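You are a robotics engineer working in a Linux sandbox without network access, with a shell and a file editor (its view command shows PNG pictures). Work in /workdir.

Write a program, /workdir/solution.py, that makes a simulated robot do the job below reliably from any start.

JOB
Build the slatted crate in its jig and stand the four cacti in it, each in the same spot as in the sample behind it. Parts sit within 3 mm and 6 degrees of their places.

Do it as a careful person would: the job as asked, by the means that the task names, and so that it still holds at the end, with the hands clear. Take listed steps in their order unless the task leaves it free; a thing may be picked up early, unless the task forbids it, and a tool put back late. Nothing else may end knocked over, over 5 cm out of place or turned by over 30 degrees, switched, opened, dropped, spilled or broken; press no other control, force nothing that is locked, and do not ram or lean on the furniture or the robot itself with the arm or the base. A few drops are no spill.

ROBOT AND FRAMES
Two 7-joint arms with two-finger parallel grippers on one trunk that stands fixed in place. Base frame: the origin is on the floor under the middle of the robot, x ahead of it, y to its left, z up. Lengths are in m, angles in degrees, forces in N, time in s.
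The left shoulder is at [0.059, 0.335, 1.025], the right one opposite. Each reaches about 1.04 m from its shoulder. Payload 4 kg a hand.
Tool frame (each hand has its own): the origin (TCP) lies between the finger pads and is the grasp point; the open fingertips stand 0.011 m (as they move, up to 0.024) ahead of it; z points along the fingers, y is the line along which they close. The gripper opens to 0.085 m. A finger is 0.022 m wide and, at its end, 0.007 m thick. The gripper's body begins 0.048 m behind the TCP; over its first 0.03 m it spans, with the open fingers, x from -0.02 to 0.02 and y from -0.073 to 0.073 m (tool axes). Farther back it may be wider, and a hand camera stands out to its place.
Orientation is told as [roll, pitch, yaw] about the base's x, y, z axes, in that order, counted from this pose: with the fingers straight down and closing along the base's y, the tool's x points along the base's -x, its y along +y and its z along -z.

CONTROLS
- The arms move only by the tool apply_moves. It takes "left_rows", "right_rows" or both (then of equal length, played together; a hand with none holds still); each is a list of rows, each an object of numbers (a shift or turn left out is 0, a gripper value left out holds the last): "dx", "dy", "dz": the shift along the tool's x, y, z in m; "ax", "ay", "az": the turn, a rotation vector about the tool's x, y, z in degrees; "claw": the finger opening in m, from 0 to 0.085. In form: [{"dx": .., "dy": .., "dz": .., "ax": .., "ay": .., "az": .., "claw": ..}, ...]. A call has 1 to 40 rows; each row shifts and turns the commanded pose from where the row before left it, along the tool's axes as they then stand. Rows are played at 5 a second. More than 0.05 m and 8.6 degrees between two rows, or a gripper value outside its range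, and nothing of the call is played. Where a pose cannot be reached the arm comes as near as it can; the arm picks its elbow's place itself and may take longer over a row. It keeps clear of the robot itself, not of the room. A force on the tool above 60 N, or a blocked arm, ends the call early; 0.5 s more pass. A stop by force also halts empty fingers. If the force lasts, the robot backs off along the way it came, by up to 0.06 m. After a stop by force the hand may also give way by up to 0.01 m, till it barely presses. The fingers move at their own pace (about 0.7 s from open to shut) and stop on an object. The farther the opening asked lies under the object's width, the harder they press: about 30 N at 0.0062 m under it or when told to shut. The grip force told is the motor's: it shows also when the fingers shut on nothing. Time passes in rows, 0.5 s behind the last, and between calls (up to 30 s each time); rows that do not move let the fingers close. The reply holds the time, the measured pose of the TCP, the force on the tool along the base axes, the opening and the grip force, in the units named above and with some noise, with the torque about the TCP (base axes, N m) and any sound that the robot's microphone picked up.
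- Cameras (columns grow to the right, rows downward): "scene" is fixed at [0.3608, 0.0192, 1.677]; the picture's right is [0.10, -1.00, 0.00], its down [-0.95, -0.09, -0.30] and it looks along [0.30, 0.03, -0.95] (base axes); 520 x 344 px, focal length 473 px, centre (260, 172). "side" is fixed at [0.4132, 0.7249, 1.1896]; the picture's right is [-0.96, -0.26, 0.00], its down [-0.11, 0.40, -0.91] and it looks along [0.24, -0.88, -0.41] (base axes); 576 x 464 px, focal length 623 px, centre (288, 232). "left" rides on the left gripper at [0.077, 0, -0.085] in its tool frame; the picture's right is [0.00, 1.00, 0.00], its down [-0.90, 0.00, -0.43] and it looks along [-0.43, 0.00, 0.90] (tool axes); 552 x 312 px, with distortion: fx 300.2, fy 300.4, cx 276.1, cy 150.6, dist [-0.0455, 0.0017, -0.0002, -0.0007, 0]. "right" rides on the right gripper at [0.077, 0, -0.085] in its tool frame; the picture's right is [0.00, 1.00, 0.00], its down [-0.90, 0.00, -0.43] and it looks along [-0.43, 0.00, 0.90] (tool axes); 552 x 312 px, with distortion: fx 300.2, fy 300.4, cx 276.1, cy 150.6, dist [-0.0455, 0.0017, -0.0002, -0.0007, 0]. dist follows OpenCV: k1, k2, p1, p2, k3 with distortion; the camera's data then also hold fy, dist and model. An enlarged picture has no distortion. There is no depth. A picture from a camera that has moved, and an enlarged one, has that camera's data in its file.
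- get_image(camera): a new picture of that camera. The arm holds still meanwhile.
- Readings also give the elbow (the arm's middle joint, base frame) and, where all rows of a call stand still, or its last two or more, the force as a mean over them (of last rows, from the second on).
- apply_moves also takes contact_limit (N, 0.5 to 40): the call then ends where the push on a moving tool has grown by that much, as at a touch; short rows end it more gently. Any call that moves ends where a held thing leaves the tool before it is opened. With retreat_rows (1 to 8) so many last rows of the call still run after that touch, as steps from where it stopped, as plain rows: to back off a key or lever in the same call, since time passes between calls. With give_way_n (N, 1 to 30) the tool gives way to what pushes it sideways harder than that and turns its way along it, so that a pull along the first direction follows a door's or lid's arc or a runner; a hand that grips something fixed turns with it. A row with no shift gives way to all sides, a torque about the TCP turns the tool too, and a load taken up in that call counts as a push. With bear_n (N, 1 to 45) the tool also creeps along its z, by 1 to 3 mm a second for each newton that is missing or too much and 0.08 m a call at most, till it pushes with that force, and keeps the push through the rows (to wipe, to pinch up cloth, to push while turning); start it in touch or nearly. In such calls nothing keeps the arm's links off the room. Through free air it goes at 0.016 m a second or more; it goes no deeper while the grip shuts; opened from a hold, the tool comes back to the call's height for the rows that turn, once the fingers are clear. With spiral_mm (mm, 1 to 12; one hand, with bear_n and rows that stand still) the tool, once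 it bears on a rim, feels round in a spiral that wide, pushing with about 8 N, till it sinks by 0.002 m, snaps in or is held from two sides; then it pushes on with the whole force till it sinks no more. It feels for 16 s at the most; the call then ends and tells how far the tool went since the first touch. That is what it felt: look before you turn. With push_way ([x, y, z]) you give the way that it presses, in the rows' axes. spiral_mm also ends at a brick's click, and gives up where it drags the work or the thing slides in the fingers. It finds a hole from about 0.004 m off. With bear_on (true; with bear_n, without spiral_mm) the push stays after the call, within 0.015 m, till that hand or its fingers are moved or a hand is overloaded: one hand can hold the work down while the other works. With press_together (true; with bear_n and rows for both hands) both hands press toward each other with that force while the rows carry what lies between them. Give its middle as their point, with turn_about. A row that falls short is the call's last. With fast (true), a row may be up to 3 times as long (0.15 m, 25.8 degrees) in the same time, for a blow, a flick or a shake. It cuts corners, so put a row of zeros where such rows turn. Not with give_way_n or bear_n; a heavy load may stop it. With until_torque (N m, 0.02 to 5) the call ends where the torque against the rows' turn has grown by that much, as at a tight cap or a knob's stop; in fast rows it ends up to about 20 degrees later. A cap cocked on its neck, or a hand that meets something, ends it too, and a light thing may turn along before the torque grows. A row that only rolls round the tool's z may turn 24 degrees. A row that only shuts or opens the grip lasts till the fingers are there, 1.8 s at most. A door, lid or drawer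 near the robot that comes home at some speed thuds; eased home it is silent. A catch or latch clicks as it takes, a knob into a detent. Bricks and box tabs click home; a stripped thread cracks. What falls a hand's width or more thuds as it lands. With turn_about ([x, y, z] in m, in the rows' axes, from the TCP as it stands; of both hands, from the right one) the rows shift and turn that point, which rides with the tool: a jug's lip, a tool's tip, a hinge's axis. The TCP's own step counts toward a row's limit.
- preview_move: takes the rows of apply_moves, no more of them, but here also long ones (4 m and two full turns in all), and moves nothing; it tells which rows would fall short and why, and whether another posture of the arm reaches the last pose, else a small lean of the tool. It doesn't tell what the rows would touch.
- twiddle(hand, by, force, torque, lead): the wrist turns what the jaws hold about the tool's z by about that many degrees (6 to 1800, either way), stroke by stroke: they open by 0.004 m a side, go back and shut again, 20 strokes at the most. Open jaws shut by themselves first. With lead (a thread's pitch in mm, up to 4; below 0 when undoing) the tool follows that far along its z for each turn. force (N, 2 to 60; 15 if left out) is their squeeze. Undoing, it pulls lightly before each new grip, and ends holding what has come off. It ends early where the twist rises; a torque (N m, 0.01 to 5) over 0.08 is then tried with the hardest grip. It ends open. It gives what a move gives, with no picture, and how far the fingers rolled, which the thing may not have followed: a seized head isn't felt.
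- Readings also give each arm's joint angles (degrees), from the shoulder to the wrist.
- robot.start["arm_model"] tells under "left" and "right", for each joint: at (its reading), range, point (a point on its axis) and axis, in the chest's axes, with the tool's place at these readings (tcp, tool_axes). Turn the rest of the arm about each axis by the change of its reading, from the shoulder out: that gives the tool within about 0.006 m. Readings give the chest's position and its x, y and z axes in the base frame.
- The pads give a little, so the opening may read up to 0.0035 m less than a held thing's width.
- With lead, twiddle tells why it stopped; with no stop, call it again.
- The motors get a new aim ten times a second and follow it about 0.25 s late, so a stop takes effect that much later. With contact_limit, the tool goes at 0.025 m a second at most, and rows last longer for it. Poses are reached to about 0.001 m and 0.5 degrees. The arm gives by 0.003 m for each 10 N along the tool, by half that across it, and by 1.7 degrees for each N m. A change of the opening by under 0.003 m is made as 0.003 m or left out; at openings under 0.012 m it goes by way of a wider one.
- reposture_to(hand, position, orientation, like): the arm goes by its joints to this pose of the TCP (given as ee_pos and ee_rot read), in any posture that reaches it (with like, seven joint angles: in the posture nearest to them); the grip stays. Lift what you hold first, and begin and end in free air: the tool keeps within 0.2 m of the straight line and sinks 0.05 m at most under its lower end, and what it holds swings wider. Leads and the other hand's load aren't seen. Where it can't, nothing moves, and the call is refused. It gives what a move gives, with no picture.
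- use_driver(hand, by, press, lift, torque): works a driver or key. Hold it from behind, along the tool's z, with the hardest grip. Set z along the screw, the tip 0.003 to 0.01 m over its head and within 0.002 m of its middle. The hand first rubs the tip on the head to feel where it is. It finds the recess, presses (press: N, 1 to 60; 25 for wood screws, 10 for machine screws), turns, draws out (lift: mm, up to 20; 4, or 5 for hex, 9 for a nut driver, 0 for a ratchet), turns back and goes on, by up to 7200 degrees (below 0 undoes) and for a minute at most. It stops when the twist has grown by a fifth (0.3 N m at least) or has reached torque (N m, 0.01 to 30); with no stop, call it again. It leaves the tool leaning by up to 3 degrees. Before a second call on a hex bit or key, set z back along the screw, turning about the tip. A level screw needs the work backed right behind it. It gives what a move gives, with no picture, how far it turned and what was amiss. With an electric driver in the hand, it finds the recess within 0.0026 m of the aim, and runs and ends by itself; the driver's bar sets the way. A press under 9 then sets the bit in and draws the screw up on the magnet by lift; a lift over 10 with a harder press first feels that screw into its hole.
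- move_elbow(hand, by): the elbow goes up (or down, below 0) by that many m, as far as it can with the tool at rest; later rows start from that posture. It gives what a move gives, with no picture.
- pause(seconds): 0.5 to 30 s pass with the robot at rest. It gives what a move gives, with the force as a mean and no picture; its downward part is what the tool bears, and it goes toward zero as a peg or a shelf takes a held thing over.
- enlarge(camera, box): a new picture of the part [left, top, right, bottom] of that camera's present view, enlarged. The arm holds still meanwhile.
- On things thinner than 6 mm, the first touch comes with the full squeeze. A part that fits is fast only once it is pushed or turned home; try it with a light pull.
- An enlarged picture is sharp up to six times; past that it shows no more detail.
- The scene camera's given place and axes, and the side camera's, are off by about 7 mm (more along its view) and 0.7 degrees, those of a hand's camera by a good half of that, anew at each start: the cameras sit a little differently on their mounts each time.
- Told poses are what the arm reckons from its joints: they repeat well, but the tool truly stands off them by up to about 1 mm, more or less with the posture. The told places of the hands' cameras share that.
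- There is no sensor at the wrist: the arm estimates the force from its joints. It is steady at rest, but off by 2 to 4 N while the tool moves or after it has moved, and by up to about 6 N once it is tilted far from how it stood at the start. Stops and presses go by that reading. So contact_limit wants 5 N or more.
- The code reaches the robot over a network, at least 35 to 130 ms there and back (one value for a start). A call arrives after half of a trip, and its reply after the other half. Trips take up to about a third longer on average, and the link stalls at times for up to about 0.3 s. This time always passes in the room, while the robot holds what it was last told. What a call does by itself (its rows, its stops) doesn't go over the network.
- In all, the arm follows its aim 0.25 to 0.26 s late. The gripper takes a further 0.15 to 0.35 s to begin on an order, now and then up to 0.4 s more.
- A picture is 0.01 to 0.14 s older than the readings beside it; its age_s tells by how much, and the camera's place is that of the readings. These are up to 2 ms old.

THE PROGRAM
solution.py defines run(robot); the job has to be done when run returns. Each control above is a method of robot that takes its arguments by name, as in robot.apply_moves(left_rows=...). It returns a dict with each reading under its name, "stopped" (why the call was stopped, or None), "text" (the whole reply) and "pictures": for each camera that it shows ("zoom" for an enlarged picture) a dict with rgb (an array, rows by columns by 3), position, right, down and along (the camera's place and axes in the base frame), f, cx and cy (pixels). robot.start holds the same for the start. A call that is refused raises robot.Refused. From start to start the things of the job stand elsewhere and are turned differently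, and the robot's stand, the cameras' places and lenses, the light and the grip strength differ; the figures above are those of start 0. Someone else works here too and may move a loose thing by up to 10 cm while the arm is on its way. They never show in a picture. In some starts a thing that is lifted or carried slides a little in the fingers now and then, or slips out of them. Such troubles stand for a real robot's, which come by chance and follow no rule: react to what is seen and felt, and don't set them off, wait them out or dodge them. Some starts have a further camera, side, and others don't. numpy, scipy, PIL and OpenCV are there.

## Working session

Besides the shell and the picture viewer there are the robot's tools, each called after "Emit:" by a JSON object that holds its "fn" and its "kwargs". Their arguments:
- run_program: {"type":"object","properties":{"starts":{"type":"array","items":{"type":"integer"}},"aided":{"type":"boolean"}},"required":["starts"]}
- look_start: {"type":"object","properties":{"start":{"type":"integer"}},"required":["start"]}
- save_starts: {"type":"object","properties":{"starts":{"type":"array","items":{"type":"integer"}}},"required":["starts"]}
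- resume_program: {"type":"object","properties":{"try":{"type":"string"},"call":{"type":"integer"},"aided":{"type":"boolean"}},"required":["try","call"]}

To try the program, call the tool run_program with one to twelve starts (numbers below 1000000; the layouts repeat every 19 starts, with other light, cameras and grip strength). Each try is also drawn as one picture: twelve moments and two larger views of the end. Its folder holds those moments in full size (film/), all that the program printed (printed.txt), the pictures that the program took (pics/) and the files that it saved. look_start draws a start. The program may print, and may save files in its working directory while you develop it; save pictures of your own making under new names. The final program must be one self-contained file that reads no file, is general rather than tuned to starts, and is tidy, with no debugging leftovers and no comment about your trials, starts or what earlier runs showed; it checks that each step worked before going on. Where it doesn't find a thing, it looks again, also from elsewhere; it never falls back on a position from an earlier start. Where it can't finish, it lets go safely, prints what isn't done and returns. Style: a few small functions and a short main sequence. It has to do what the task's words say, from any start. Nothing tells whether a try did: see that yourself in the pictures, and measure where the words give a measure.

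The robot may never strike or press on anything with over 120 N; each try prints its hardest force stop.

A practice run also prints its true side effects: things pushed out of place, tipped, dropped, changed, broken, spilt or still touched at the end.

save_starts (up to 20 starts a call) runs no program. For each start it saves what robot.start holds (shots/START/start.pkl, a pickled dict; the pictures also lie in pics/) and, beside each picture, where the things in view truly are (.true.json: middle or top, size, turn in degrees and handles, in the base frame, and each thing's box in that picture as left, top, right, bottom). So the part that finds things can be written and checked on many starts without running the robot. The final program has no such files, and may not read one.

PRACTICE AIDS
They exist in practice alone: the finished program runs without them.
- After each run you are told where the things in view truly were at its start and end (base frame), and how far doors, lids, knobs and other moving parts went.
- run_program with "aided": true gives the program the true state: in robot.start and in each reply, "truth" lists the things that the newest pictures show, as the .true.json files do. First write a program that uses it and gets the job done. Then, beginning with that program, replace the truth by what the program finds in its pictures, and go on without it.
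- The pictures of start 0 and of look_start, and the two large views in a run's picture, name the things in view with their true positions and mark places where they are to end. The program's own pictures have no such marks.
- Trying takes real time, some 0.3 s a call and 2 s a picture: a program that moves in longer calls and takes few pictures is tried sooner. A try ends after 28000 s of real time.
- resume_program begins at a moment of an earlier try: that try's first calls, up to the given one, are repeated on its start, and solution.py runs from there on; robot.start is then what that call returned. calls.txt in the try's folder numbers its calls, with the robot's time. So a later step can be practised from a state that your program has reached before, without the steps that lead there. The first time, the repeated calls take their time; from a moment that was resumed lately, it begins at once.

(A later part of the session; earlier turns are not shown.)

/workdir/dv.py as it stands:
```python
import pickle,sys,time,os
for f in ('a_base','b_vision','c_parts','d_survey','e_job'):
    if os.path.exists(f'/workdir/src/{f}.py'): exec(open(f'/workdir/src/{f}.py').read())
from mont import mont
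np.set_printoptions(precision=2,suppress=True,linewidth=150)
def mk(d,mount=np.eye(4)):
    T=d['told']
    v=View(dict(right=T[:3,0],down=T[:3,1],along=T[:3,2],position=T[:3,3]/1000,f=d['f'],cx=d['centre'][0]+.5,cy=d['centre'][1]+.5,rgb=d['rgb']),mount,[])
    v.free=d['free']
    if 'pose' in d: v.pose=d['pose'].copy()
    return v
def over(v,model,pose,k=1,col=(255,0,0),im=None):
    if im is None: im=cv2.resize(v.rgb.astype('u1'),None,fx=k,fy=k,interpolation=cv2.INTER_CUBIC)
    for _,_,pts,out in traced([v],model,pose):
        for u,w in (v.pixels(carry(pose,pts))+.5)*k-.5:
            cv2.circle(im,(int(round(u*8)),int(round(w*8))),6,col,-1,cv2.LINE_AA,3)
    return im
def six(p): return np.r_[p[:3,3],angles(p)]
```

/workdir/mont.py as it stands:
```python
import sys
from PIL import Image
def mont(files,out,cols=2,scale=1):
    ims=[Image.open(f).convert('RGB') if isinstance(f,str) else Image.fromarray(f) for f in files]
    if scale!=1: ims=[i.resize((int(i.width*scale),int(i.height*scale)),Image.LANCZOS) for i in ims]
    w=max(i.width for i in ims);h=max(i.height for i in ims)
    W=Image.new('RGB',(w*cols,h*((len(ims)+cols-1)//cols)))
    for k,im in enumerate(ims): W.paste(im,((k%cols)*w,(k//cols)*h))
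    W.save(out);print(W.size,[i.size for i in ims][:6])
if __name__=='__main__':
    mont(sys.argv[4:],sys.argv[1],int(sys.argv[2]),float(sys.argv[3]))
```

```bash
cd /workdir && cat src/e_job.py
```

```text
# ---------------------------------------------------------------- planning

SILL = block((920, -500, 900), (950, 500, 920), 20, 5)
SAMPLE_BULK = np.r_[block((-48, -62, -29), (48, 62, 53), 14, 5), block((-20, -30, 66), (20, 30, 79), 14, 6)]
Plan = namedtuple("Plan", "cost hand grip goal")


def clearance(poses, opening, spheres):
    """The least gap between a hand in these poses and the spheres."""
    boxes = hand_boxes(opening)
    middles, halves, least = boxes.mean(axis=1), (boxes[:, 1] - boxes[:, 0]) / 2, 50.0
    for pose in poses:
        local = shifted(inv(pose), spheres)
        local = local[norm(local[:, :2], axis=1) < 150]
        gaps = norm(np.maximum(np.abs(local[:, None, :3] - middles) - halves, 0), axis=2) - local[:, 3:]
        over_table = (carry(pose, middles)[:, 2] - halves @ np.abs(pose[2, :3])).min() - TABLE
        least = min(gaps.min(initial=least), over_table)
    return least


def way(hand, pose, rise):
    """Poses along a hand's way up from a pose: first straight up, then to the travelling height."""
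    low = hand.over(pose, rise)
    high = hand.aloft(low, OVER_ALL + 50)
    return [pose, raised(pose, rise / 2), low, frame(*(high - low)[:3, 3] / 2) @ low, high]


def effort(hand, pose, upright, rise, opening, spheres):
    """A cost for coming down to a pose, the last of the way without leaning; infinite if there is no room."""
    cost = max(hand.strain(pose), hand.strain(raised(pose, upright)))
    gap = clearance(way(hand, pose, rise), opening, spheres) if cost < np.inf else 0
    return cost + max(10 - gap, 0) / 2 if gap > 2.5 else np.inf


def best_plan(hands, part, grips, goals, spheres, in_hand=False):
    """The easiest way to take a part and bring it to one of the goals (pairs of pose and cost), if any."""
    best, starts = Plan(np.inf, None, None, None), []
    for hand, grip in itertools.product(hands, grips):
        taking = 0 if in_hand else effort(hand, part.pose @ grip.pose, 10, part.rise, grip.wide, spheres)
        starts.append((taking + grip.cost, hand, grip))
    for start, hand, grip in sorted(starts, key=lambda entry: entry[0]):
        for goal, cost in goals:
            swing = abs(hand.turn_of(goal @ grip.pose)[2] - hand.turn_of(part.pose @ grip.pose)[2])
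            cost += start + swing / 180 * (0.5 + abs(angles(grip.pose)[1]) / 15)
            if cost < best.cost:
                cost += effort(hand, goal @ grip.pose, part.entry, part.entry, grip.loose, spheres)
                best = Plan(cost, hand, grip, goal) if cost < best.cost else best
    return best if best.hand else None


# ---------------------------------------------------------------- the work

class Job:
    """What is known of the table, and the steps that the hands take on it."""

    def __init__(self, robot):
        self.hands = left, right = Hand(robot, "left"), Hand(robot, "right")
        left.other, right.other = right, left
        self.crate, self.sample = frame(), None
        self.parts, self.views = [], []

    def overlook(self, x, y, points=None):
        """Pictures from both hands, held high on either side of a place on the table."""
        share, y = np.clip((x - 640) / 220, -0.7, 1.2), np.clip(y, -260, 260)
        leftward = y + 160 > self.hands[0].pose[1, 3]
        for hand in self.hands[::1 if leftward else -1]:
            target = (640 + 220 * share, y + 160 * hand.side, 750)
            hand.travel(hand.aiming(target, 470 + 50 * share, 0, 4 - 18 * share), opening=6)
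        return [hand.look(points) for hand in self.hands]

    def find_crate(self):
        """Find the jig, and set the cameras right by the floor that lies in it."""
        for x, y in ((660, -50), (760, 50), (560, 0)):
            jig, score = find_fixture(self.overlook(x, y), JIG_LOOK, [])
            if score > 0.5:
                floors = [calibrate(hand, raised(jig, 18)) for hand in self.hands]
                self.hands[1].rest()
                return frames(np.mean([values_of(floor) for floor in floors], axis=0))
        raise Stuck("the jig was not found")

    def find_rack(self, name, pattern, pieces, slots):
        """The poses of the parts that stand in a rack."""
        pieces = np.concatenate([moved(slot, pieces) for slot in slots])
        for x, y in ((660, -50), (760, -150), (760, 100), (560, 0)):
            rack, likeness = find_fixture(self.overlook(x, self.crate[1, 3] + y), pattern, [self.crate])
            views = self.overlook(*rack[:2, 3], carry(rack, pieces[:, 0]))
            rack, score = locate(views, wooden(pieces), rack, (14, 14, 0, 0, 0, 8))
            if likeness + score > 0.85:
                return [rack @ slot for slot in slots]
        raise Stuck(f"the {name} were not found")

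    def read_sample(self):
        """Find the sample; gives a cactus for each hole, to be stood and turned as there."""
        scores = [dict.fromkeys(KINDS, 0.0) for _ in HOLES]
        for aside in (0, -70, 70, -130):
            rough = find_sample(self.overlook(880, self.crate[1, 3] + aside), self.crate)
            views = self.overlook(rough[0, 3], rough[1, 3] + aside, carry(rough, TOP_EDGES[:, 0]))
            self.sample, score = locate(views, wooden(TOP_EDGES), rough, (14, 14, 3, 0, 0, 8))
            if score < 0.35:
                continue
            fits = [{name: fit_cactus(views, kind, (self.sample @ hole)[:3, 3], 3) for name, kind in KINDS.items()}
                    for hole in HOLES]
            for row, fit in zip(scores, fits):
                row.update({name: row[name] + fit[name][1] for name in KINDS})
            order, lead = best_order(scores)
            if lead > 0.25:
                turns = [angles(inv(self.sample) @ fit[name][0])[2] for name, fit in zip(order, fits)]
                return [Cactus(name, hole @ frame(yaw=turn)) for name, hole, turn in zip(order, HOLES, turns)]
        raise Stuck("the sample cannot be read")

    def survey(self):
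        """Find the crate's floor, read the sample and find every part."""
        self.crate = self.find_crate()
        slats = self.find_rack("end slats", SLAT_RACK_LOOK, SLAT_EDGES, SLAT_SLOTS)
        sides = self.find_rack("sides", SIDE_RACK_LOOK, SIDE_EDGES, SIDE_SLOTS)
        self.parts = [Side("side", *poses) for poses in zip(sides, SIDE_SEATS)]
        self.parts += [Slat("end slat", *poses) for poses in zip(slats, SLAT_SEATS)]
        self.parts += sorted(self.read_sample(), key=lambda cactus: cactus.kind.stems[:, 2].max())
        self.find_cacti()

    def loose_cacti(self):
        return [part for part in self.parts if isinstance(part, Cactus) and not part.done]

    def find_cacti(self):
        """Look over the whole table for the cacti that are not yet in the crate."""
        self.views = self.overlook(860, self.crate[1, 3] - 50) + self.overlook(640, self.crate[1, 3] - 50)
        spots, cacti = table_spots(3), self.loose_cacti()
        for box in (self.sample, self.crate):
            spots = spots[(np.abs(carry(inv(box), spots)[:, :2]) > [58, 72]).any(axis=1)]
        for cactus in cacti:
            cactus.pose = None
        for spot in likely_spots(self.views, spots, len(cacti) + 4):
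            missing = [cactus for cactus in cacti if cactus.pose is None]
            if missing:
                views = self.overlook(*spot[:2], spot + lattice([-8, 8], [-8, 8], [0, 95]))
                fits = [(*fit_cactus(views, cactus.kind, spot, 10), cactus) for cactus in missing]
                pose, score, cactus = max(fits, key=lambda fit: fit[1])
                cactus.pose = pose if score > 0.47 else None

    def obstacles(self, without):
        others = [part.spheres() for part in self.parts if part.pose is not None and part not in without]
        return np.concatenate([SILL, shifted(self.sample, SAMPLE_BULK)] + others)

    def seats(self, part):
        return [(self.crate @ part.seat @ frame(yaw=turn), 0.5 * (turn != 0)) for turn in part.turns]

    def parking(self, cactus):
        """Goals on bare table in front of the jig, well away from everything else."""
        spots = carry(self.crate, lattice(np.arange(-165, -104, 15), np.arange(-280, 61, 10), [-18]))
        gaps = norm(spots[:, None, :2] - self.obstacles([])[:, :2], axis=2).min(axis=1)
        bare = evidence(self.views, BARE_LOOK, spots) > 0.6
        scores = np.minimum(gaps, 90) * bare - 0.02 * norm(spots - self.crate[:3, 3], axis=1)
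        return [(frame(*spots[scores.argmax()], yaw=yaw), 0.0) for yaw in cactus.turns if scores.max() > 30]

    def clear_the_way(self, part):
        """Stand aside the cactus that is in the way, or the part itself, to take it differently."""
        cacti = [cactus for cactus in self.loose_cacti() if cactus.pose is not None]
        plan = best_plan(self.hands, part, part.grips, self.seats(part), self.obstacles([part] + cacti))
        if plan:
            poses = way(plan.hand, part.pose @ plan.grip.pose, part.rise) + [plan.goal @ plan.grip.pose]
            others = [cactus for cactus in cacti if cactus is not part]
            part = min(others, key=lambda cactus: clearance(poses, plan.grip.wide, cactus.spheres()))
        plan = self.fetch(part, self.parking(part)) if part in cacti else None
        if plan is None:
            raise Stuck("there is no room to take it")
        self.stand(plan.hand, part, plan.goal)

    def fetch(self, part, goals):
        """Take a part in a way that suits one of the goals; gives the plan, or None if there is no such way."""
        for _ in range(6):
            plan = best_plan(self.hands, part, part.grips, goals, self.obstacles([part]))
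            if plan is None:
                return None
            self.hover(plan.hand, part, plan.grip)
            if self.look_over(plan.hand, part) < 8:
                self.pinch(plan.hand, part, plan.grip)
                self.lift(plan.hand, part, plan.grip)
                return plan
        raise Lost(part, "it cannot be made out clearly")

    def hover(self, hand, part, grip):
        hand.other.rest()
        if not hand.travel(hand.over(part.pose @ grip.pose, part.rise), opening=grip.wide):
            raise Stuck("the hand was stopped on its way")
        if abs(hand.opening - grip.wide) > 3:
            hand.grip(grip.wide)

    def look_over(self, hand, part):
        """Correct a standing part's pose from the hand above it; gives how far off it was."""
        view = hand.look(part.spheres()[:, :3], 20)
        pose, score = locate([view], part.model, part.pose, part.slack)
        if score < 0.4:
            raise Lost(part, "it is not where it was seen")
        shift, turn = mismatch(pose, part.pose)
        part.pose = pose
        return max(shift, turn / 3)

    def pinch(self, hand, part, grip):
        """Come down by touch and shut the fingers on a part."""
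        above = hand.over(part.pose @ grip.pose, part.rise)
        hand.move(above, 5)
        if hand.feel(part.pose @ grip.pose, 4, 8):
            hand.grip(max(grip.width - 8, 0))
            if 0.45 * grip.width < hand.opening < grip.width + 4:
                return
            hand.grip(grip.wide)
        hand.move(above, 8)
        raise Lost(part, "the fingers did not get hold of it")

    def lift(self, hand, part, grip):
        hand.load, part.grip = part, grip
        part.held = frames(values_of(inv(hand.pose) @ part.pose @ grip.pose) * [1, 0, 1, 0, 1, 0]) @ inv(grip.pose)
        hand.move(raised(hand.aim, 10), 2.5)
        hand.move(hand.over(part.pose @ grip.pose, part.rise), 5)

    def ferry(self, hand, part, pose):
        """Carry the held part to a pose, passing over everything on the table."""
        lowest = (shifted(hand.pose @ part.held, part.bulk) @ [0, 0, 1, -1]).min()
        if not hand.travel(hand.over(pose @ inv(part.held), 0), OVER_ALL + hand.pose[2, 3] - lowest):
            raise Stuck("the hand was stopped on its way")

    def let_go(self, hand, part, pose, rise):
        hand.grip(part.grip.loose)
        part.pose = pose
        hand.move(hand.over(hand.aim, rise), 8)

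    def stand(self, hand, part, goal):
        """Set the held part down by touch alone."""
        self.ferry(hand, part, raised(goal, part.rise))
        hand.feel(raised(goal, -3) @ inv(part.held), 3, 6)
        self.let_go(hand, part, goal, part.rise)

    def watch(self, hand, target):
        """Bring the other hand's camera to where it sees a point at this hand's fingers from the side."""
        watcher = hand.other
        body = shifted(hand.pose, np.concatenate([block(low, high, 25) for low, high in hand_boxes(hand.opening)]))

        def cost(pose):
            cramped = max(35 - clearance([pose], 6, body), 0)
            distance = norm(pose[:3, 3] - target)
            return watcher.strain(pose) / 4 + cramped + distance / 200 - 2 * abs(pose[:3, 0] @ hand.pose[:3, 1])

        best = min((watcher.aiming(target, distance, yaw * watcher.side, -22)
                    for yaw in (0, 20, 270, 295) for distance in (340, 390, 450)), key=cost)
        if mismatch(watcher.pose, best)[0] > 30:
            watcher.travel(best, opening=6)

    def sight(self, hand, spheres):
        """A picture of the crate and a part, set right by the crate, and how far off that seemed to stand."""
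        view = hand.look(np.r_[spheres[:, :3], carry(self.crate, lattice([-48, 48], [-62, 62], [0, 59]))], 10)
        bodies = [spheres] + [part.spheres() for part in self.parts if part.done]
        marks = FLOOR_EDGES[view.clear_of(bodies, carry(self.crate, FLOOR_EDGES[:, 0]))]
        if all(side.done for side in self.parts[:2]):
            marks = np.r_[marks, WALL_EDGES[view.clear_of([spheres], carry(self.crate, WALL_EDGES[:, 0]))]]
        offset = locate([view], wooden(marks), self.crate, (4, 4, 0.1, 0.1, 0.1, 1.5))[0] @ inv(self.crate)
        view.pose = inv(offset) @ view.pose
        return view, offset

    def measure(self, hand, part):
        """See from both hands how the part lies in one; gives how far the crate seems to stand off from it."""
        spheres = shifted(hand.pose @ part.held, part.bulk)
        self.watch(hand, spheres[:, :3].mean(axis=0) - [0, 0, 10])
        (own, offset), (other, _) = self.sight(hand, spheres), self.sight(hand.other, spheres)
        holder = inv(offset) @ hand.pose
        pivot = frame(*carry(holder, [(0, 0, 10)])[0], yaw=angles(holder)[2])
        guesses = [pivot @ frame(pitch=turn) @ inv(pivot) @ holder @ part.held for turn in (0, -10, 10)]
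        fits = [locate([own, other], part.outline, guess, part.wobble, pivot) for guess in guesses]
        pose, score = max(fits, key=lambda fit: fit[1] - 0.005 * mismatch(fit[0], guesses[0])[1])
        if score < 0.25:
            raise Stuck("it cannot be seen in the hand")
        part.held = inv(holder) @ pose
        return offset

    def lower(self, hand, part, seat):
        """Lower the hand by touch toward the pose that seats its part; True if it gets there."""
        if isinstance(part, Slat):
            # An end that catches on a post turns the slat in the fingers, too lightly to be felt: dip it first.
            before, free = part.held, hand.feel(raised(seat, part.entry - 14), 3, 7)
            hand.move(raised(seat, part.entry), 4)
            self.measure(hand, part)
            if not free or part.apart(before, part.held) > 4:
                return False
        if hand.feel(raised(seat, 3), 4, 7):
            hand.feel(raised(seat, -6), 1.5, 7)
        return hand.pose[2, 3] - seat[2, 3] < part.leeway

    def insert(self, hand, part, goal):
        """Line the held part up by sight and lower it into its seat, a little more aside at each new try."""
        self.ferry(hand, part, raised(goal, part.entry))
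        tries = 0
        for _ in range(18):
            before = part.held
            offset = self.measure(hand, part)
            if isinstance(part, Cactus):
                goal = goal @ frame(yaw=angles(inv(before) @ part.held)[2])
            aside = 0.42 * np.sqrt(tries) * np.array([np.cos(2.4 * tries), np.sin(2.4 * tries)])
            seat = frame(*aside) @ offset @ goal @ inv(part.held)
            if hand.stretch(seat) > REACH or clearance([seat], part.grip.loose, self.obstacles([part])) < 0.5:
                raise Stuck("it has turned too far in the fingers")
            hand.travel(raised(seat, part.entry), hand.pose[2, 3])
            if part.apart(before, part.held) < 4:
                if self.lower(hand, part, seat):
                    return self.let_go(hand, part, goal, part.entry)
                hand.move(raised(seat, part.entry), 4)
                tries += 1
        raise Stuck("it will not go in")

    def inspect(self, hand, part):
        """See from both hands whether a part has stayed in its seat, and the sides upright in theirs."""
        views = [self.sight(camera, part.spheres())[0] for camera in (hand, hand.other)]
        pose, score = locate(views, part.model, part.pose, part.settle, part.pose @ part.foot)
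        if score < 0.3:
            raise Lost(part, "it cannot be seen in its seat")
        part.pose, off = pose, inv(self.crate @ part.seat @ part.foot) @ pose @ part.foot
        part.done = norm(off[:3, 3]) < 3 and off[2, 2] > np.cos(np.radians(6))
        for side in self.parts[:2]:
            if side.done and not isinstance(part, Cactus):
                upright = self.crate @ side.seat
                pose, _ = locate(views, side.model, upright, side.settle, upright @ side.foot)
                if angles(inv(upright) @ pose)[0] < -1.2:
                    self.straighten(side)

    def straighten(self, side):
        """Stand a side upright that leans outward, by shutting the fingers on it where it belongs."""
        side.pose = upright = self.crate @ side.seat
        grips = [grip._replace(wide=24) for grip in side.grips]
        plan = best_plan(self.hands, side, grips, [(upright, 0.0)], self.obstacles([side]))
        if plan:
            self.hover(plan.hand, side, plan.grip)
            side.pose, side.grip = self.sight(plan.hand, side.spheres())[1] @ upright, plan.grip
            self.pinch(plan.hand, side, plan.grip)
            self.let_go(plan.hand, side, upright, side.rise)

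    def put_back(self):
        """Return whatever is held to where it was taken."""
        for hand in self.hands:
            if hand.load:
                self.stand(hand, hand.load, hand.load.pose)

    def go_at(self, part):
        """The next thing to do toward seating a part."""
        if part.pose is None:
            return self.find_cacti()
        plan = self.fetch(part, self.seats(part))
        if plan is None:
            return self.clear_the_way(part)
        self.insert(plan.hand, part, plan.goal)
        self.inspect(plan.hand, part)

    def install(self, part):
        """Go at a part until it is seen to sit in its place."""
        for _ in range(6):
            try:
                self.put_back()
                self.go_at(part)
            except Stuck as reason:
                print(f"{part.name}: {reason}")
                if isinstance(reason, Lost) and isinstance(reason.part, Cactus):
                    self.find_cacti()
            if part.done:
                return
        raise Stuck(f"the {part.name} is not in its place")


def run(robot):
    job = Job(robot)
    try:
        job.survey()
        for part in job.parts:
            job.install(part)
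    except (Stuck, robot.Refused) as reason:
        print("Not done:", reason)
        job.put_back()
    for hand in job.hands:
        hand.rest()
```

```bash
cd /workdir && cat src/z_debug.py; cat mk.sh ed.py st.py lg.sh
```

```text
# ======== debug wrapper (not part of the final file)
import pickle, time, traceback, os
_log = open('log.txt', 'w'); _n = [0]; _truth = {}; _t = [0.0]; _pic = [0]
np.set_printoptions(precision=1, suppress=True, linewidth=200)
def LOG(*a):
    print('%5.0f' % _t[0], *a, file=_log); _log.flush()
def _six(p): return np.r_[p[:3, 3], angles(p)]
class _Robot:
    def __init__(s, r): s.r = r; s.start = r.start; s.Refused = r.Refused; s.calls = 0; s.note(r.start)
    def note(s, o):
        if 'time' in o: _t[0] = o['time']
        if 'truth' in o:
            _truth['now'] = o['truth']
            for x in o['truth']:
                if 'cactus' in x['name']:
                    c = 1000 * np.array(x['centre']); old = _truth.get(x['name']); _truth[x['name']] = c
                    if old is not None and norm(old - c) > 4 and x['foot_top_z'][0] < 0.735: LOG('MOVED', x['name'], old, c, 'tilt', x['tilt'])
    def __getattr__(s, name):
        def call(**k):
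            try: o = getattr(s.r, name)(**k)
            except Exception as e:
                LOG('REFUSED', name, str(e)[:300]); raise
            s.calls += 1; s.note(o); _pic[0] = s.calls
            if name != 'enlarge':
                h = 'left' if 'left_rows' in k or k.get('hand') == 'left' else 'right'
                head = ' | '.join(l for l in o['text'].split('\n') if l.strip() and not l.startswith(('time', 'left_', 'right_', 'chest', 'left joints', 'right joints')))
                if name != 'apply_moves' or o['stopped'] or 'contact_limit' in k or 'claw' in k[h + '_rows'][0] and 'dx' not in k[h + '_rows'][0] or len(head) > 60:
                    LOG('  #%d' % s.calls, name[:5], h[0], k.get('contact_limit', ''), (1000 * np.array(o[h + '_ee_pos'])), 'F', o[h + '_wrist_force'], 'w %.1f' % (1000 * o[h + '_gripper_width']), 'g', o[h + '_grasp_force'], o['stopped'] or '', head[:400], o[h + '_joint angles'] if 'reach' in head else '')
            return o
        return call
_View = View.__init__
def _vi(s, *a):
    _View(s, *a); s.id = _pic[0]; s.hands = a[2]
View.__init__ = _vi
def _dump(v): return dict(id=v.id, told=v.told, pose=v.pose.copy(), f=v.f, centre=v.centre, free=np.packbits(v.free), hands=v.hands)
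_rec = []
_locate = locate
def locate(views, model, guess, spread, pivot=None):
    t = time.time(); pose, score = _locate(views, model, guess, spread, pivot)
    import sys
    f = sys._getframe(1); who = f.f_code.co_name
    if who == '<listcomp>' and f.f_back.f_code.co_name != 'fit_cactus': f = f.f_back; who = f.f_code.co_name
    if who not in ('fit_cactus', 'calibrate') and f.f_back.f_code.co_name != 'fit_cactus':
        part = f.f_locals.get('part'); part = f.f_locals.get('side', part); isp = part is not None and model in (part.model, part.outline)
        pv = guess if pivot is None else pivot
        extra = ''
        if isp and 'now' in _truth:
            mid = carry(pose, [(0, 0, 0)])[0]; key = part.name.split()[0] if 'cactus' in part.name else part.name
            c = [x for x in _truth['now'] if key in x['name'] and 'dresser' not in x['name']]
            if c:
                x = min(c, key=lambda x: norm(1000 * np.array(x['centre'][:2]) - mid[:2]))
                extra = 'true %s top %.0f yaw %s tilt %s' % (1000 * np.array(x['centre']), 1000 * x['foot_top_z'][1], x['yaw'], x['tilt'])
        LOG('  L%d' % len(_rec), who[:7], [v.id for v in views], part.name if isp else 'marks', 'd', _six(inv(pv) @ pose @ inv(guess) @ pv), '%.2f' % score, _six(pose) if isp else '', extra)
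        _rec.append(dict(views=[_dump(v) for v in views], guess=guess, pose=pose, spread=spread, pivot=pivot, name=part.name if isp else 'marks',
                         traces=[(tr[0].id, tr[0].pixels(carry(pose, tr[2])).astype('f4')) for tr in traced(views, model, pose)], truth=_truth.get('now')))
    return pose, score
_fit = fit_cactus; _fits = []
def fit_cactus(views, kind, spot, w):
    name = [k for k in KINDS if KINDS[k] is kind][0]
    r = _fit(views, kind, spot, w); r[1] > 0.4 and LOG('  fit', [v.id for v in views], spot[:2], name, _six(r[0])[[0, 1, 5]], '%.2f' % r[1])
    _fits.append(dict(views=[_dump(v) for v in views], spot=spot, name=name, truth=_truth.get('now'))); return r
_best = best_plan
def best_plan(hands, part, *a):
    t = time.time(); p = _best(hands, part, *a)
    LOG('plan', part.name, *(('%.1f' % p.cost, p.hand.name, p.hand.turn_of(part.pose @ p.grip.pose), p.hand.turn_of(p.goal @ p.grip.pose), p.grip.width, p.goal[:3, 3]) if p else [None]), '%.1fs' % (time.time() - t)); return p
def _wrap(name):
    f = globals()[name]
    def g(*a):
        r = f(*a); LOG(name, *[(_six(x) if getattr(x, 'shape', 0) == (4, 4) else x) for x in (r if isinstance(r, tuple) else [r])]); return r
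    globals()[name] = g
for _k in ('find_fixture', 'find_sample', 'best_order', 'calibrate'): _wrap(_k)
_print = print
def print(*a, **k):
    _print(*a, **k)
    if 'file' not in k: LOG('PRINT', *a)
_run = run
def run(robot):
    t = time.time()
    try: _run(_Robot(robot))
    except Exception:
        LOG(traceback.format_exc()); raise
    finally:
        pickle.dump(dict(rec=_rec, fits=_fits), open('rec.pkl', 'wb')); LOG('real time %.0f' % (time.time() - t))
#!/bin/bash
cd /workdir; cat src/a_base.py src/b_vision.py src/c_parts.py src/d_survey.py src/e_job.py > final.py
if [ "$1" = final ]; then cp final.py solution.py; else cat final.py src/z_debug.py > solution.py; fi
python3 -m py_compile solution.py && wc -l final.py
def sub(path, a, b, n=1):
    path='/workdir/src/'+[f for f in __import__('os').listdir('/workdir/src') if f.startswith(path)][0]
    s=open(path).read(); assert s.count(a)>=1, (path,a); open(path,'w').write(s.replace(a,b) if n==0 else s.replace(a,b,n))
def between(path, a, b, new):
    path='/workdir/src/'+[f for f in __import__('os').listdir('/workdir/src') if f.startswith(path)][0]
    s=open(path).read(); i=s.index(a); j=s.index(b,i) if b else len(s); open(path,'w').write(s[:i]+new+s[j:])
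# tries per insertion and other per-part statistics
import sys,glob,re
for d in sorted(sum([glob.glob('runs/'+a.replace(':','*_start')+('' if ':' in a else '*')) for a in sys.argv[1:]],[])):
    out=[];cur=None
    for l in open(d+'/log.txt'):
        w=l.split()
        if len(w)>2 and w[1]=='plan':
            name=w[3] if w[2]=='end' else w[2][:4]
            hand='L' if ' left ' in l else 'R' if ' right ' in l else '-'
            if cur is None or cur['m'] or cur['n']!=name or cur['x']: cur=dict(n=name,h=hand,m=0,x='',t=w[0]); out.append(cur)
        elif cur is not None:
            if ' measure ' in l: cur['m']+=1
            if 'PRINT' in l: cur['x']+='!'+l.split(':',1)[1].strip()[:22]
            if ' straigh' in l: cur['x']+='+S'
    print(d[5:],' '.join('%s%s%d%s'%(c['n'],c['h'],c['m'],c['x']) for c in out))
#!/bin/bash
# lg.sh run:start t0 t1 : compact log
d=$(ls -d runs/${1%%:*}_start${1##*:}); grep -v "  fit" $d/log.txt | awk -v a=$2 -v b=$3 '$1>=a && $1<=b' | sed 's/stopped in row \([0-9]*\) ([a-z ]*): \(.\{0,22\}\).*/STOP\1 \2/; s/  */ /g; s/end slat/slat/; s/ cactus//; s/-0\. /0 /g; s/\b0\. /0 /g; s/\[ /[/g; s/ apply//' | cut -c1-170 | grep -v "${4:-L[0-9]* sight}"
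```

Emit:
{"fn": "run_program", "kwargs": {"starts": [3,2,5,9], "aided": true}}

```text
start 3: the program ran to its end; ended at 975 s after 558 calls; force stops 0; side effects: none; picture: runs/020_start3/film.png
truly, at the start (base frame, m): slatted crate side middle [0.727, -0.135, 0.769], turned -90.0 degrees; slatted crate side middle [0.775, -0.135, 0.769], turned -90.0 degrees; eared end slat middle [0.626, 0.281, 0.744], turned -90.0 degrees; eared end slat middle [0.626, 0.245, 0.744], turned -90.0 degrees; eared end slat middle [0.626, 0.209, 0.744], turned -90.0 degrees; eared end slat middle [0.74, 0.281, 0.744], turned -90.0 degrees; eared end slat middle [0.74, 0.245, 0.744], turned -90.0 degrees; eared end slat middle [0.74, 0.209, 0.744], turned -90.0 degrees; big potted barrel cactus middle [0.529, -0.147, 0.76], turned -141.0 degrees; big potted cluster cactus middle [0.644, -0.049, 0.77], turned -152.0 degrees; big potted saguaro cactus middle [0.528, 0.032, 0.777], turned -56.0 degrees; big potted column cactus middle [0.521, 0.162, 0.772], turned -138.0 degrees; dresser shelf middle [0.601, 0.435, 0.748], turned -90.0 degrees; dresser cornice middle [0.537, 0.45, 0.739], turned -90.0 degrees; dresser shelf middle [0.659, 0.435, 0.748], turned -90.0 degrees; plate rack middle [0.74, 0.435, 0.787], turned -90.0 degrees
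truly, at the end (base frame, m): slatted crate side middle [0.634, 0.061, 0.773], turned 90.0 degrees; slatted crate side middle [0.722, 0.061, 0.773], turned -90.0 degrees; eared end slat middle [0.679, 0.003, 0.795], turned -90.0 degrees; eared end slat middle [0.679, 0.003, 0.776], turned -90.0 degrees; eared end slat middle [0.679, 0.003, 0.757], turned -90.0 degrees; eared end slat middle [0.679, 0.119, 0.795], turned -90.0 degrees; eared end slat middle [0.678, 0.118, 0.776], turned -90.0 degrees; eared end slat middle [0.679, 0.119, 0.757], turned -90.0 degrees; big potted barrel cactus middle [0.661, 0.084, 0.769], turned -128.0 degrees; big potted cluster cactus middle [0.66, 0.038, 0.779], turned -94.0 degrees; big potted saguaro cactus middle [0.695, 0.083, 0.786], turned -29.0 degrees; big potted column cactus middle [0.697, 0.038, 0.781], turned -111.0 degrees; dresser cornice middle [0.537, 0.45, 0.739], turned -90.0 degrees; dresser shelf middle [0.601, 0.435, 0.748], turned -90.0 degrees; dresser shelf middle [0.659, 0.435, 0.748], turned -90.0 degrees; plate rack middle [0.74, 0.435, 0.787], turned -90.0 degrees

start 2: the program ran to its end; ended at 1107 s after 588 calls; force stops 0; side effects: none; picture: runs/020_start2/film.png
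truly, at the start (base frame, m): slatted crate side middle [0.726, -0.185, 0.769], turned -90.0 degrees; slatted crate side middle [0.774, -0.185, 0.769], turned -90.0 degrees; eared end slat middle [0.626, 0.231, 0.744], turned -90.0 degrees; eared end slat middle [0.626, 0.195, 0.744], turned -90.0 degrees; eared end slat middle [0.626, 0.159, 0.744], turned -90.0 degrees; eared end slat middle [0.74, 0.231, 0.744], turned -90.0 degrees; eared end slat middle [0.74, 0.195, 0.744], turned -90.0 degrees; eared end slat middle [0.74, 0.159, 0.744], turned -90.0 degrees; big potted barrel cactus middle [0.522, -0.072, 0.76], turned -165.0 degrees; big potted cluster cactus middle [0.744, 0.125, 0.77], turned -147.0 degrees; big potted saguaro cactus middle [0.869, -0.12, 0.777], turned -65.0 degrees; big potted column cactus middle [0.623, -0.227, 0.772], turned 62.0 degrees; crate floor middle [0.678, 0.01, 0.742], turned -90.0 degrees; dresser cornice middle [0.537, 0.4, 0.739], turned -90.0 degrees; dresser shelf middle [0.601, 0.385, 0.748], turned -90.0 degrees; dresser shelf middle [0.659, 0.385, 0.748], turned -90.0 degrees
truly, at the end (base frame, m): slatted crate side middle [0.634, 0.009, 0.773], turned 90.0 degrees; slatted crate side middle [0.723, 0.009, 0.773], turned -90.0 degrees; eared end slat middle [0.679, -0.049, 0.795], turned -90.0 degrees; eared end slat middle [0.679, -0.049, 0.776], turned -90.0 degrees; eared end slat middle [0.679, -0.049, 0.757], turned -90.0 degrees; eared end slat middle [0.679, 0.067, 0.795], turned -90.0 degrees; eared end slat middle [0.678, 0.067, 0.776], turned -90.0 degrees; eared end slat middle [0.679, 0.067, 0.757], turned -90.0 degrees; big potted barrel cactus middle [0.661, 0.033, 0.769], turned 166.0 degrees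; big potted cluster cactus middle [0.526, 0.028, 0.77], turned -158.0 degrees; big potted saguaro cactus middle [0.869, -0.12, 0.777], turned -65.0 degrees; big potted column cactus middle [0.697, -0.013, 0.781], turned 30.0 degrees; dresser cornice middle [0.537, 0.4, 0.739], turned -90.0 degrees; dresser shelf middle [0.601, 0.385, 0.748], turned -90.0 degrees; dresser shelf middle [0.659, 0.385, 0.748], turned -90.0 degrees; plate rack middle [0.74, 0.385, 0.787], turned -90.0 degrees
cluster cactus: it cannot be seen in the hand
cluster cactus: it cannot be seen in the hand
cluster cactus: it cannot be seen in the hand
cluster cactus: it cannot be seen in the hand
cluster cactus: it cannot be seen in the hand
cluster cactus: it cannot be seen in the hand
Not done: the cluster cactus is not in its place

start 5: the program ran to its end; ended at 988 s after 560 calls; force stops 0; side effects: none; picture: runs/020_start5/film.png
truly, at the start (base frame, m): slatted crate side middle [0.727, -0.135, 0.769], turned -90.0 degrees; slatted crate side middle [0.775, -0.135, 0.769], turned -90.0 degrees; eared end slat middle [0.626, 0.281, 0.744], turned -90.0 degrees; eared end slat middle [0.626, 0.245, 0.744], turned -90.0 degrees; eared end slat middle [0.626, 0.209, 0.744], turned -90.0 degrees; eared end slat middle [0.74, 0.281, 0.744], turned -90.0 degrees; eared end slat middle [0.74, 0.245, 0.744], turned -90.0 degrees; eared end slat middle [0.74, 0.209, 0.744], turned -90.0 degrees; big potted barrel cactus middle [0.599, -0.036, 0.76], turned -99.0 degrees; big potted cluster cactus middle [0.542, -0.222, 0.77], turned -105.0 degrees; big potted saguaro cactus middle [0.536, -0.162, 0.777], turned -160.0 degrees; big potted column cactus middle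 [0.611, 0.174, 0.772], turned 138.0 degrees; dresser cornice middle [0.537, 0.45, 0.739], turned -90.0 degrees; dresser shelf middle [0.601, 0.435, 0.748], turned -90.0 degrees; dresser shelf middle [0.659, 0.435, 0.748], turned -90.0 degrees; crate floor middle [0.678, 0.06, 0.742], turned -90.0 degrees
truly, at the end (base frame, m): slatted crate side middle [0.633, 0.059, 0.773], turned 90.0 degrees; slatted crate side middle [0.721, 0.06, 0.773], turned -90.0 degrees; eared end slat middle [0.677, 0.002, 0.795], turned -89.0 degrees; eared end slat middle [0.677, 0.002, 0.776], turned -90.0 degrees; eared end slat middle [0.677, 0.002, 0.757], turned -90.0 degrees; eared end slat middle [0.677, 0.118, 0.795], turned -89.0 degrees; eared end slat middle [0.677, 0.118, 0.776], turned -89.0 degrees; eared end slat middle [0.677, 0.118, 0.757], turned -89.0 degrees; big potted barrel cactus middle [0.66, 0.082, 0.769], turned -113.0 degrees; big potted cluster cactus middle [0.66, 0.037, 0.779], turned -53.0 degrees; big potted saguaro cactus middle [0.694, 0.082, 0.786], turned -172.0 degrees; big potted column cactus middle [0.694, 0.036, 0.781], turned 106.0 degrees; dresser cornice middle [0.537, 0.45, 0.739], turned -90.0 degrees; dresser shelf middle [0.601, 0.435, 0.748], turned -90.0 degrees; dresser shelf middle [0.659, 0.435, 0.748], turned -90.0 degrees; plate rack middle [0.74, 0.435, 0.787], turned -90.0 degrees

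start 9: the program ran to its end; ended at 1091 s after 589 calls; force stops 0; side effects: none; picture: runs/020_start9/film.png
truly, at the start (base frame, m): slatted crate side middle [0.727, -0.235, 0.769], turned -90.0 degrees; slatted crate side middle [0.775, -0.235, 0.769], turned -90.0 degrees; eared end slat middle [0.626, 0.181, 0.744], turned -90.0 degrees; eared end slat middle [0.626, 0.145, 0.744], turned -90.0 degrees; eared end slat middle [0.626, 0.109, 0.744], turned -90.0 degrees; eared end slat middle [0.74, 0.181, 0.744], turned -90.0 degrees; eared end slat middle [0.74, 0.145, 0.744], turned -90.0 degrees; eared end slat middle [0.74, 0.109, 0.744], turned -90.0 degrees; big potted barrel cactus middle [0.584, -0.305, 0.76], turned -123.0 degrees; big potted cluster cactus middle [0.571, -0.186, 0.77], turned -105.0 degrees; big potted saguaro cactus middle [0.814, -0.275, 0.777], turned -178.0 degrees; big potted column cactus middle [0.547, 0.017, 0.772], turned -18.0 degrees; dresser cornice middle [0.537, 0.35, 0.739], turned -90.0 degrees; dresser shelf middle [0.601, 0.335, 0.748], turned -90.0 degrees; dresser shelf middle [0.659, 0.335, 0.748], turned -90.0 degrees; plate rack middle [0.74, 0.335, 0.787], turned -90.0 degrees
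truly, at the end (base frame, m): slatted crate side middle [0.634, -0.04, 0.773], turned 90.0 degrees; slatted crate side middle [0.722, -0.04, 0.773], turned -90.0 degrees; eared end slat middle [0.677, -0.098, 0.795], turned -90.0 degrees; eared end slat middle [0.677, -0.098, 0.776], turned -90.0 degrees; eared end slat middle [0.678, -0.098, 0.757], turned -90.0 degrees; eared end slat middle [0.679, 0.018, 0.795], turned -90.0 degrees; eared end slat middle [0.679, 0.018, 0.776], turned -90.0 degrees; eared end slat middle [0.678, 0.018, 0.757], turned -90.0 degrees; big potted barrel cactus middle [0.661, -0.018, 0.769], turned -129.0 degrees; big potted cluster cactus middle [0.58, -0.187, 0.77], turned -106.0 degrees; big potted saguaro cactus middle [0.814, -0.275, 0.777], turned -178.0 degrees; big potted column cactus middle [0.694, -0.063, 0.781], turned -26.0 degrees; dresser cornice middle [0.537, 0.35, 0.739], turned -90.0 degrees; dresser shelf middle [0.601, 0.335, 0.748], turned -90.0 degrees; dresser shelf middle [0.659, 0.335, 0.748], turned -90.0 degrees; dresser base middle [0.668, 0.525, 0.765], turned -90.0 degrees
end slat: it slipped out of the fingers
cluster cactus: it cannot be seen in the hand
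cluster cactus: it cannot be seen in the hand
cluster cactus: it cannot be seen in the hand
cluster cactus: it cannot be seen in the hand
cluster cactus: it cannot be seen in the hand
cluster cactus: it cannot be seen in the hand
Not done: the cluster cactus is not in its place
```

```bash
cd /workdir && python3 st.py 020; grep -n "cluster" runs/020_start2/log.txt | grep -v " fit " | head -20 | cut -c1-220; cat show.py rv.py
```

```text
020_start2 sideR3 sideL3 slatL6 slat-0 clusL0 slatL6 slatL6 slatL6 slatL6 slatL6 barrL3 coluR3 clusR3!it cannot be seen in t clusR3!it cannot be seen in t clusR3!it cannot be seen in t clusR3!it cannot be seen in t clusR3!it cannot be seen in t clusR3!it cannot be seen in t!the cluster cactus is 
020_start3 sideR54 sideR3 slatL6 slatL6 slatL6 slatL6 slatL6 slatL6 barrL3 coluL3 clusL6 saguL6
020_start5 sideR3 sideR3 slat-0 coluL0 slatL6 slatL12 sideL0 slatL9 sideL0 slatL21 sideL0 slatL6 slatL6 barrL3 coluL3 clusL3 saguL6
020_start9 sideR3 sideR6 slatR6 slatL6 slatR6 slatL6 slatL0!it slipped out of the  slatL6 slatL6 barrR3 coluR6 clusR3!it cannot be seen in t clusR3!it cannot be seen in t clusR3!it cannot be seen in t clusR3!it cannot be seen in t clusR9!it cannot be seen in t clusR6!it cannot be seen in t!the cluster cactus is 
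14:  108 best_order ('saguaro', 'column', 'barrel', 'cluster') 0.4382809463890096
82:  346 plan cluster cactus 0.1 left [ -0.    8.  207.2] [  0.   8. 207.] 19 [527.9  20.  729.9] 0.6s
83:  363   L41 look_ov [230] cluster cactus d [0.6 0.7 0.1 0.1 0.  2.9] 0.77 [ 745.4  125.5  730.1    0.1    0.  -146.9] true [744. 125. 770.] top 809 yaw -147.0 tilt 0
86:  385 MOVED big potted cluster cactus [526.  20. 822.] [526.  20. 770.] tilt 0
234:  771 plan cluster cactus 1.6 right [   0.    0. -153.] [  -0.     0.  -181.5] 19 [660.4 -12.9 738.9] 1.5s
235:  787   L140 look_ov [448] cluster cactus d [ 1.8 -0.7  0.  -0.   0.  -0.9] 0.92 [ 525.9   19.7  730.    -0.     0.  -150.9] true [526.  19. 770.] top 809 yaw -151.0 tilt 0
240:  813   L143 measure [460, 461] cluster cactus d [ 0.8 -0.9  0.6 -0.2  0.4  4.9] 0.09 [ 660.6  -12.   815.8   -0.1    0.4 -173.7] true [661. -13. 855.] top 895 yaw -179.0 tilt 0
241:  813   L144 measure [460, 461] cluster cactus d [ 0.2 -0.6  1.4 -0.2 -0.2  0.2] 0.09 [ 652.4  -12.2  817.3   -0.6  -10.2 -178.4] true [661. -13. 855.] top 895 yaw -179.0 tilt 0
242:  813   L145 measure [460, 461] cluster cactus d [ 0.6  0.2  0.8  0.  -0.6 -1.5] 0.16 [668.3 -13.7 816.5   0.7   9.4 179.9] true [661. -13. 855.] top 895 yaw -179.0 tilt 0
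243:  813 PRINT cluster cactus: it cannot be seen in the hand
244:  824 MOVED big potted cluster cactus [526.  20. 822.] [526.  20. 770.] tilt 0
247:  828 plan cluster cactus 1.6 right [  -0.     0.  -153.9] [  -0.     0.  -181.5] 19 [660.4 -12.9 738.9] 1.5s
248:  839   L146 look_ov [471] cluster cactus d [-0.1 -1.1 -0.  -0.   0.  -0.6] 0.92 [ 525.5   20.7  729.9   -0.1    0.  -151.5] true [526.  20. 770.] top 809 yaw -152.0 tilt 0
253:  865   L149 measure [483, 484] cluster cactus d [-0.9 -0.1  0.8 -0.2 -0.1  2.5] 0.11 [ 661.1  -10.8  814.6   -0.3   -0.2 -175.7] true [661. -11. 854.] top 894 yaw -179.0 tilt 0
254:  865   L150 measure [483, 484] cluster cactus d [-0.1  0.1  0.8  0.  -0.1  0.8] 0.07 [ 651.9  -11.1  815.3   -0.7  -10.2 -177.4] true [661. -11. 854.] top 894 yaw -179.0 tilt 0
255:  865   L151 measure [483, 484] cluster cactus d [ 2.7 -0.4  0.9 -0.1 -1.5  3.4] 0.11 [ 664.8  -10.4  815.3    0.2    8.4 -174.8] true [661. -11. 854.] top 894 yaw -179.0 tilt 0
256:  865 PRINT cluster cactus: it cannot be seen in the hand
257:  876 MOVED big potted cluster cactus [526.  21. 822.] [526.  22. 770.] tilt 0
260:  880 plan cluster cactus 1.6 right [  -0.1    0.  -154.5] [  -0.     0.  -181.5] 19 [660.4 -12.9 738.9] 1.4s
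261:  892   L152 look_ov [495] cluster cactus d [-0.9 -0.9  0.1 -0.   0.  -1.7] 0.93 [ 525.8   21.9  730.    -0.1    0.1 -153.2] true [526.  22. 770.] top 809 yaw -153.0 tilt 0
import sys,pickle,glob,cv2,numpy as np
from PIL import Image
from mont import mont
d=glob.glob('runs/'+sys.argv[1].replace(':','*_start')+('' if ':' in sys.argv[1] else '*'))[0];R=pickle.load(open(d+'/rec.pkl','rb'))['rec']
k=float(sys.argv[2]);cols=int(sys.argv[3]);ims=[]
Z=dict(zip([int(l.split()[0]) for l in open(d+'/calls.txt') if 'enlarge' in l],sorted(glob.glob(d+'/pics/*_zoom.png'),key=lambda f:int(f.split('/')[-1].split('_')[0]))))
def pic(i):
    im=np.array(Image.open(Z[i]).convert('RGB'));return cv2.resize(im,None,fx=k,fy=k,interpolation=cv2.INTER_CUBIC)
for a in sys.argv[4:]:
    if a[0]=='p': ims.append(pic(int(a[1:])));continue
    ids=[int(x) for x in a.split('+')]
    for v in R[ids[0]]['views']:
        im=pic(v['id'])
        for n,j in enumerate(ids):
          for i,px in R[j]['traces']:
            if i==v['id']:
                for u,w in(px+.5)*k-.5: cv2.circle(im,(int(u*8),int(w*8)),5,[(255,0,0),(0,80,255),(0,80,255)][n],-1,cv2.LINE_AA,3)
        ims.append(im)
mont(ims,'v/a.png',cols,1)
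# rebuild views of a recorded run for offline tests
import glob,pickle,numpy as np,cv2
from PIL import Image
from dv import *
class Run:
    def __init__(s,name):
        s.d=glob.glob('runs/'+name.replace(':','*_start'))[0]; D=pickle.load(open(s.d+'/rec.pkl','rb')); s.rec=D['rec']; s.fits=D['fits']
        s.Z=dict(zip([int(l.split()[0]) for l in open(s.d+'/calls.txt') if 'enlarge' in l],sorted(glob.glob(s.d+'/pics/*_zoom.png'),key=lambda f:int(f.split('/')[-1].split('_')[0]))))
    def view(s,v):
        t=v['told']; pic=dict(rgb=np.array(Image.open(s.Z[v['id']]).convert('RGB')),right=t[:3,0],down=t[:3,1],along=t[:3,2],position=t[:3,3]/1000,f=v['f'],cx=v['centre'][0]+.5,cy=v['centre'][1]+.5)
        o=View(pic,inv(t)@v['pose'],v['hands']); o.id=v['id']; return o
    def views(s,i): return [s.view(v) for v in s.rec[i]['views']]
def draw(view,model,poses,k=1.5,r=9):
    im=cv2.resize(view.rgb.astype(np.uint8),None,fx=k,fy=k,interpolation=cv2.INTER_CUBIC)
    for pose,c in zip(poses,[(255,0,0),(0,60,255),(255,255,0)]):
        for _,_,pts,_ in traced([view],model,pose):
            for u,w in (view.pixels(carry(pose,pts))+.5)*k-.5: cv2.circle(im,(int(u*8),int(w*8)),r,c,-1,cv2.LINE_AA,3)
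    return im
def six(p): return np.round(np.r_[p[:3,3],angles(p)],1)
import json
def raw(r,i,ref):
    """view of zoom id i, taken by the same hand as the recorded view ref (k: 0 left, 1 right)"""
    v,k=ref; J=json.load(open(r.Z[i][:-4]+'.json')); J['rgb']=np.array(Image.open(r.Z[i]).convert('RGB'))
    o=View(J,inv(v['told'])@v['pose'],[]); cam=inv(v['hands'][0][0])@v['told']
    o=View(J,inv(v['told'])@v['pose'],[(o.told@inv(cam),6)]); o.id=i; return o
def sample_views(r):
    ids=sorted(r.Z); R=[R for R in r.rec[:6] if R['name']=='marks' and R['spread'][0]==14][-1]
    k=ids.index(R['views'][1]['id'])
    return [raw(r,ids[k+1+j],(R['views'][j],j)) for j in (0,1)]
```

```bash
cd /workdir && python3 show.py 020:2 1.6 2 143 141+142
```

```text
(1766, 1008) [(883, 504), (883, 504), (883, 504)]
```

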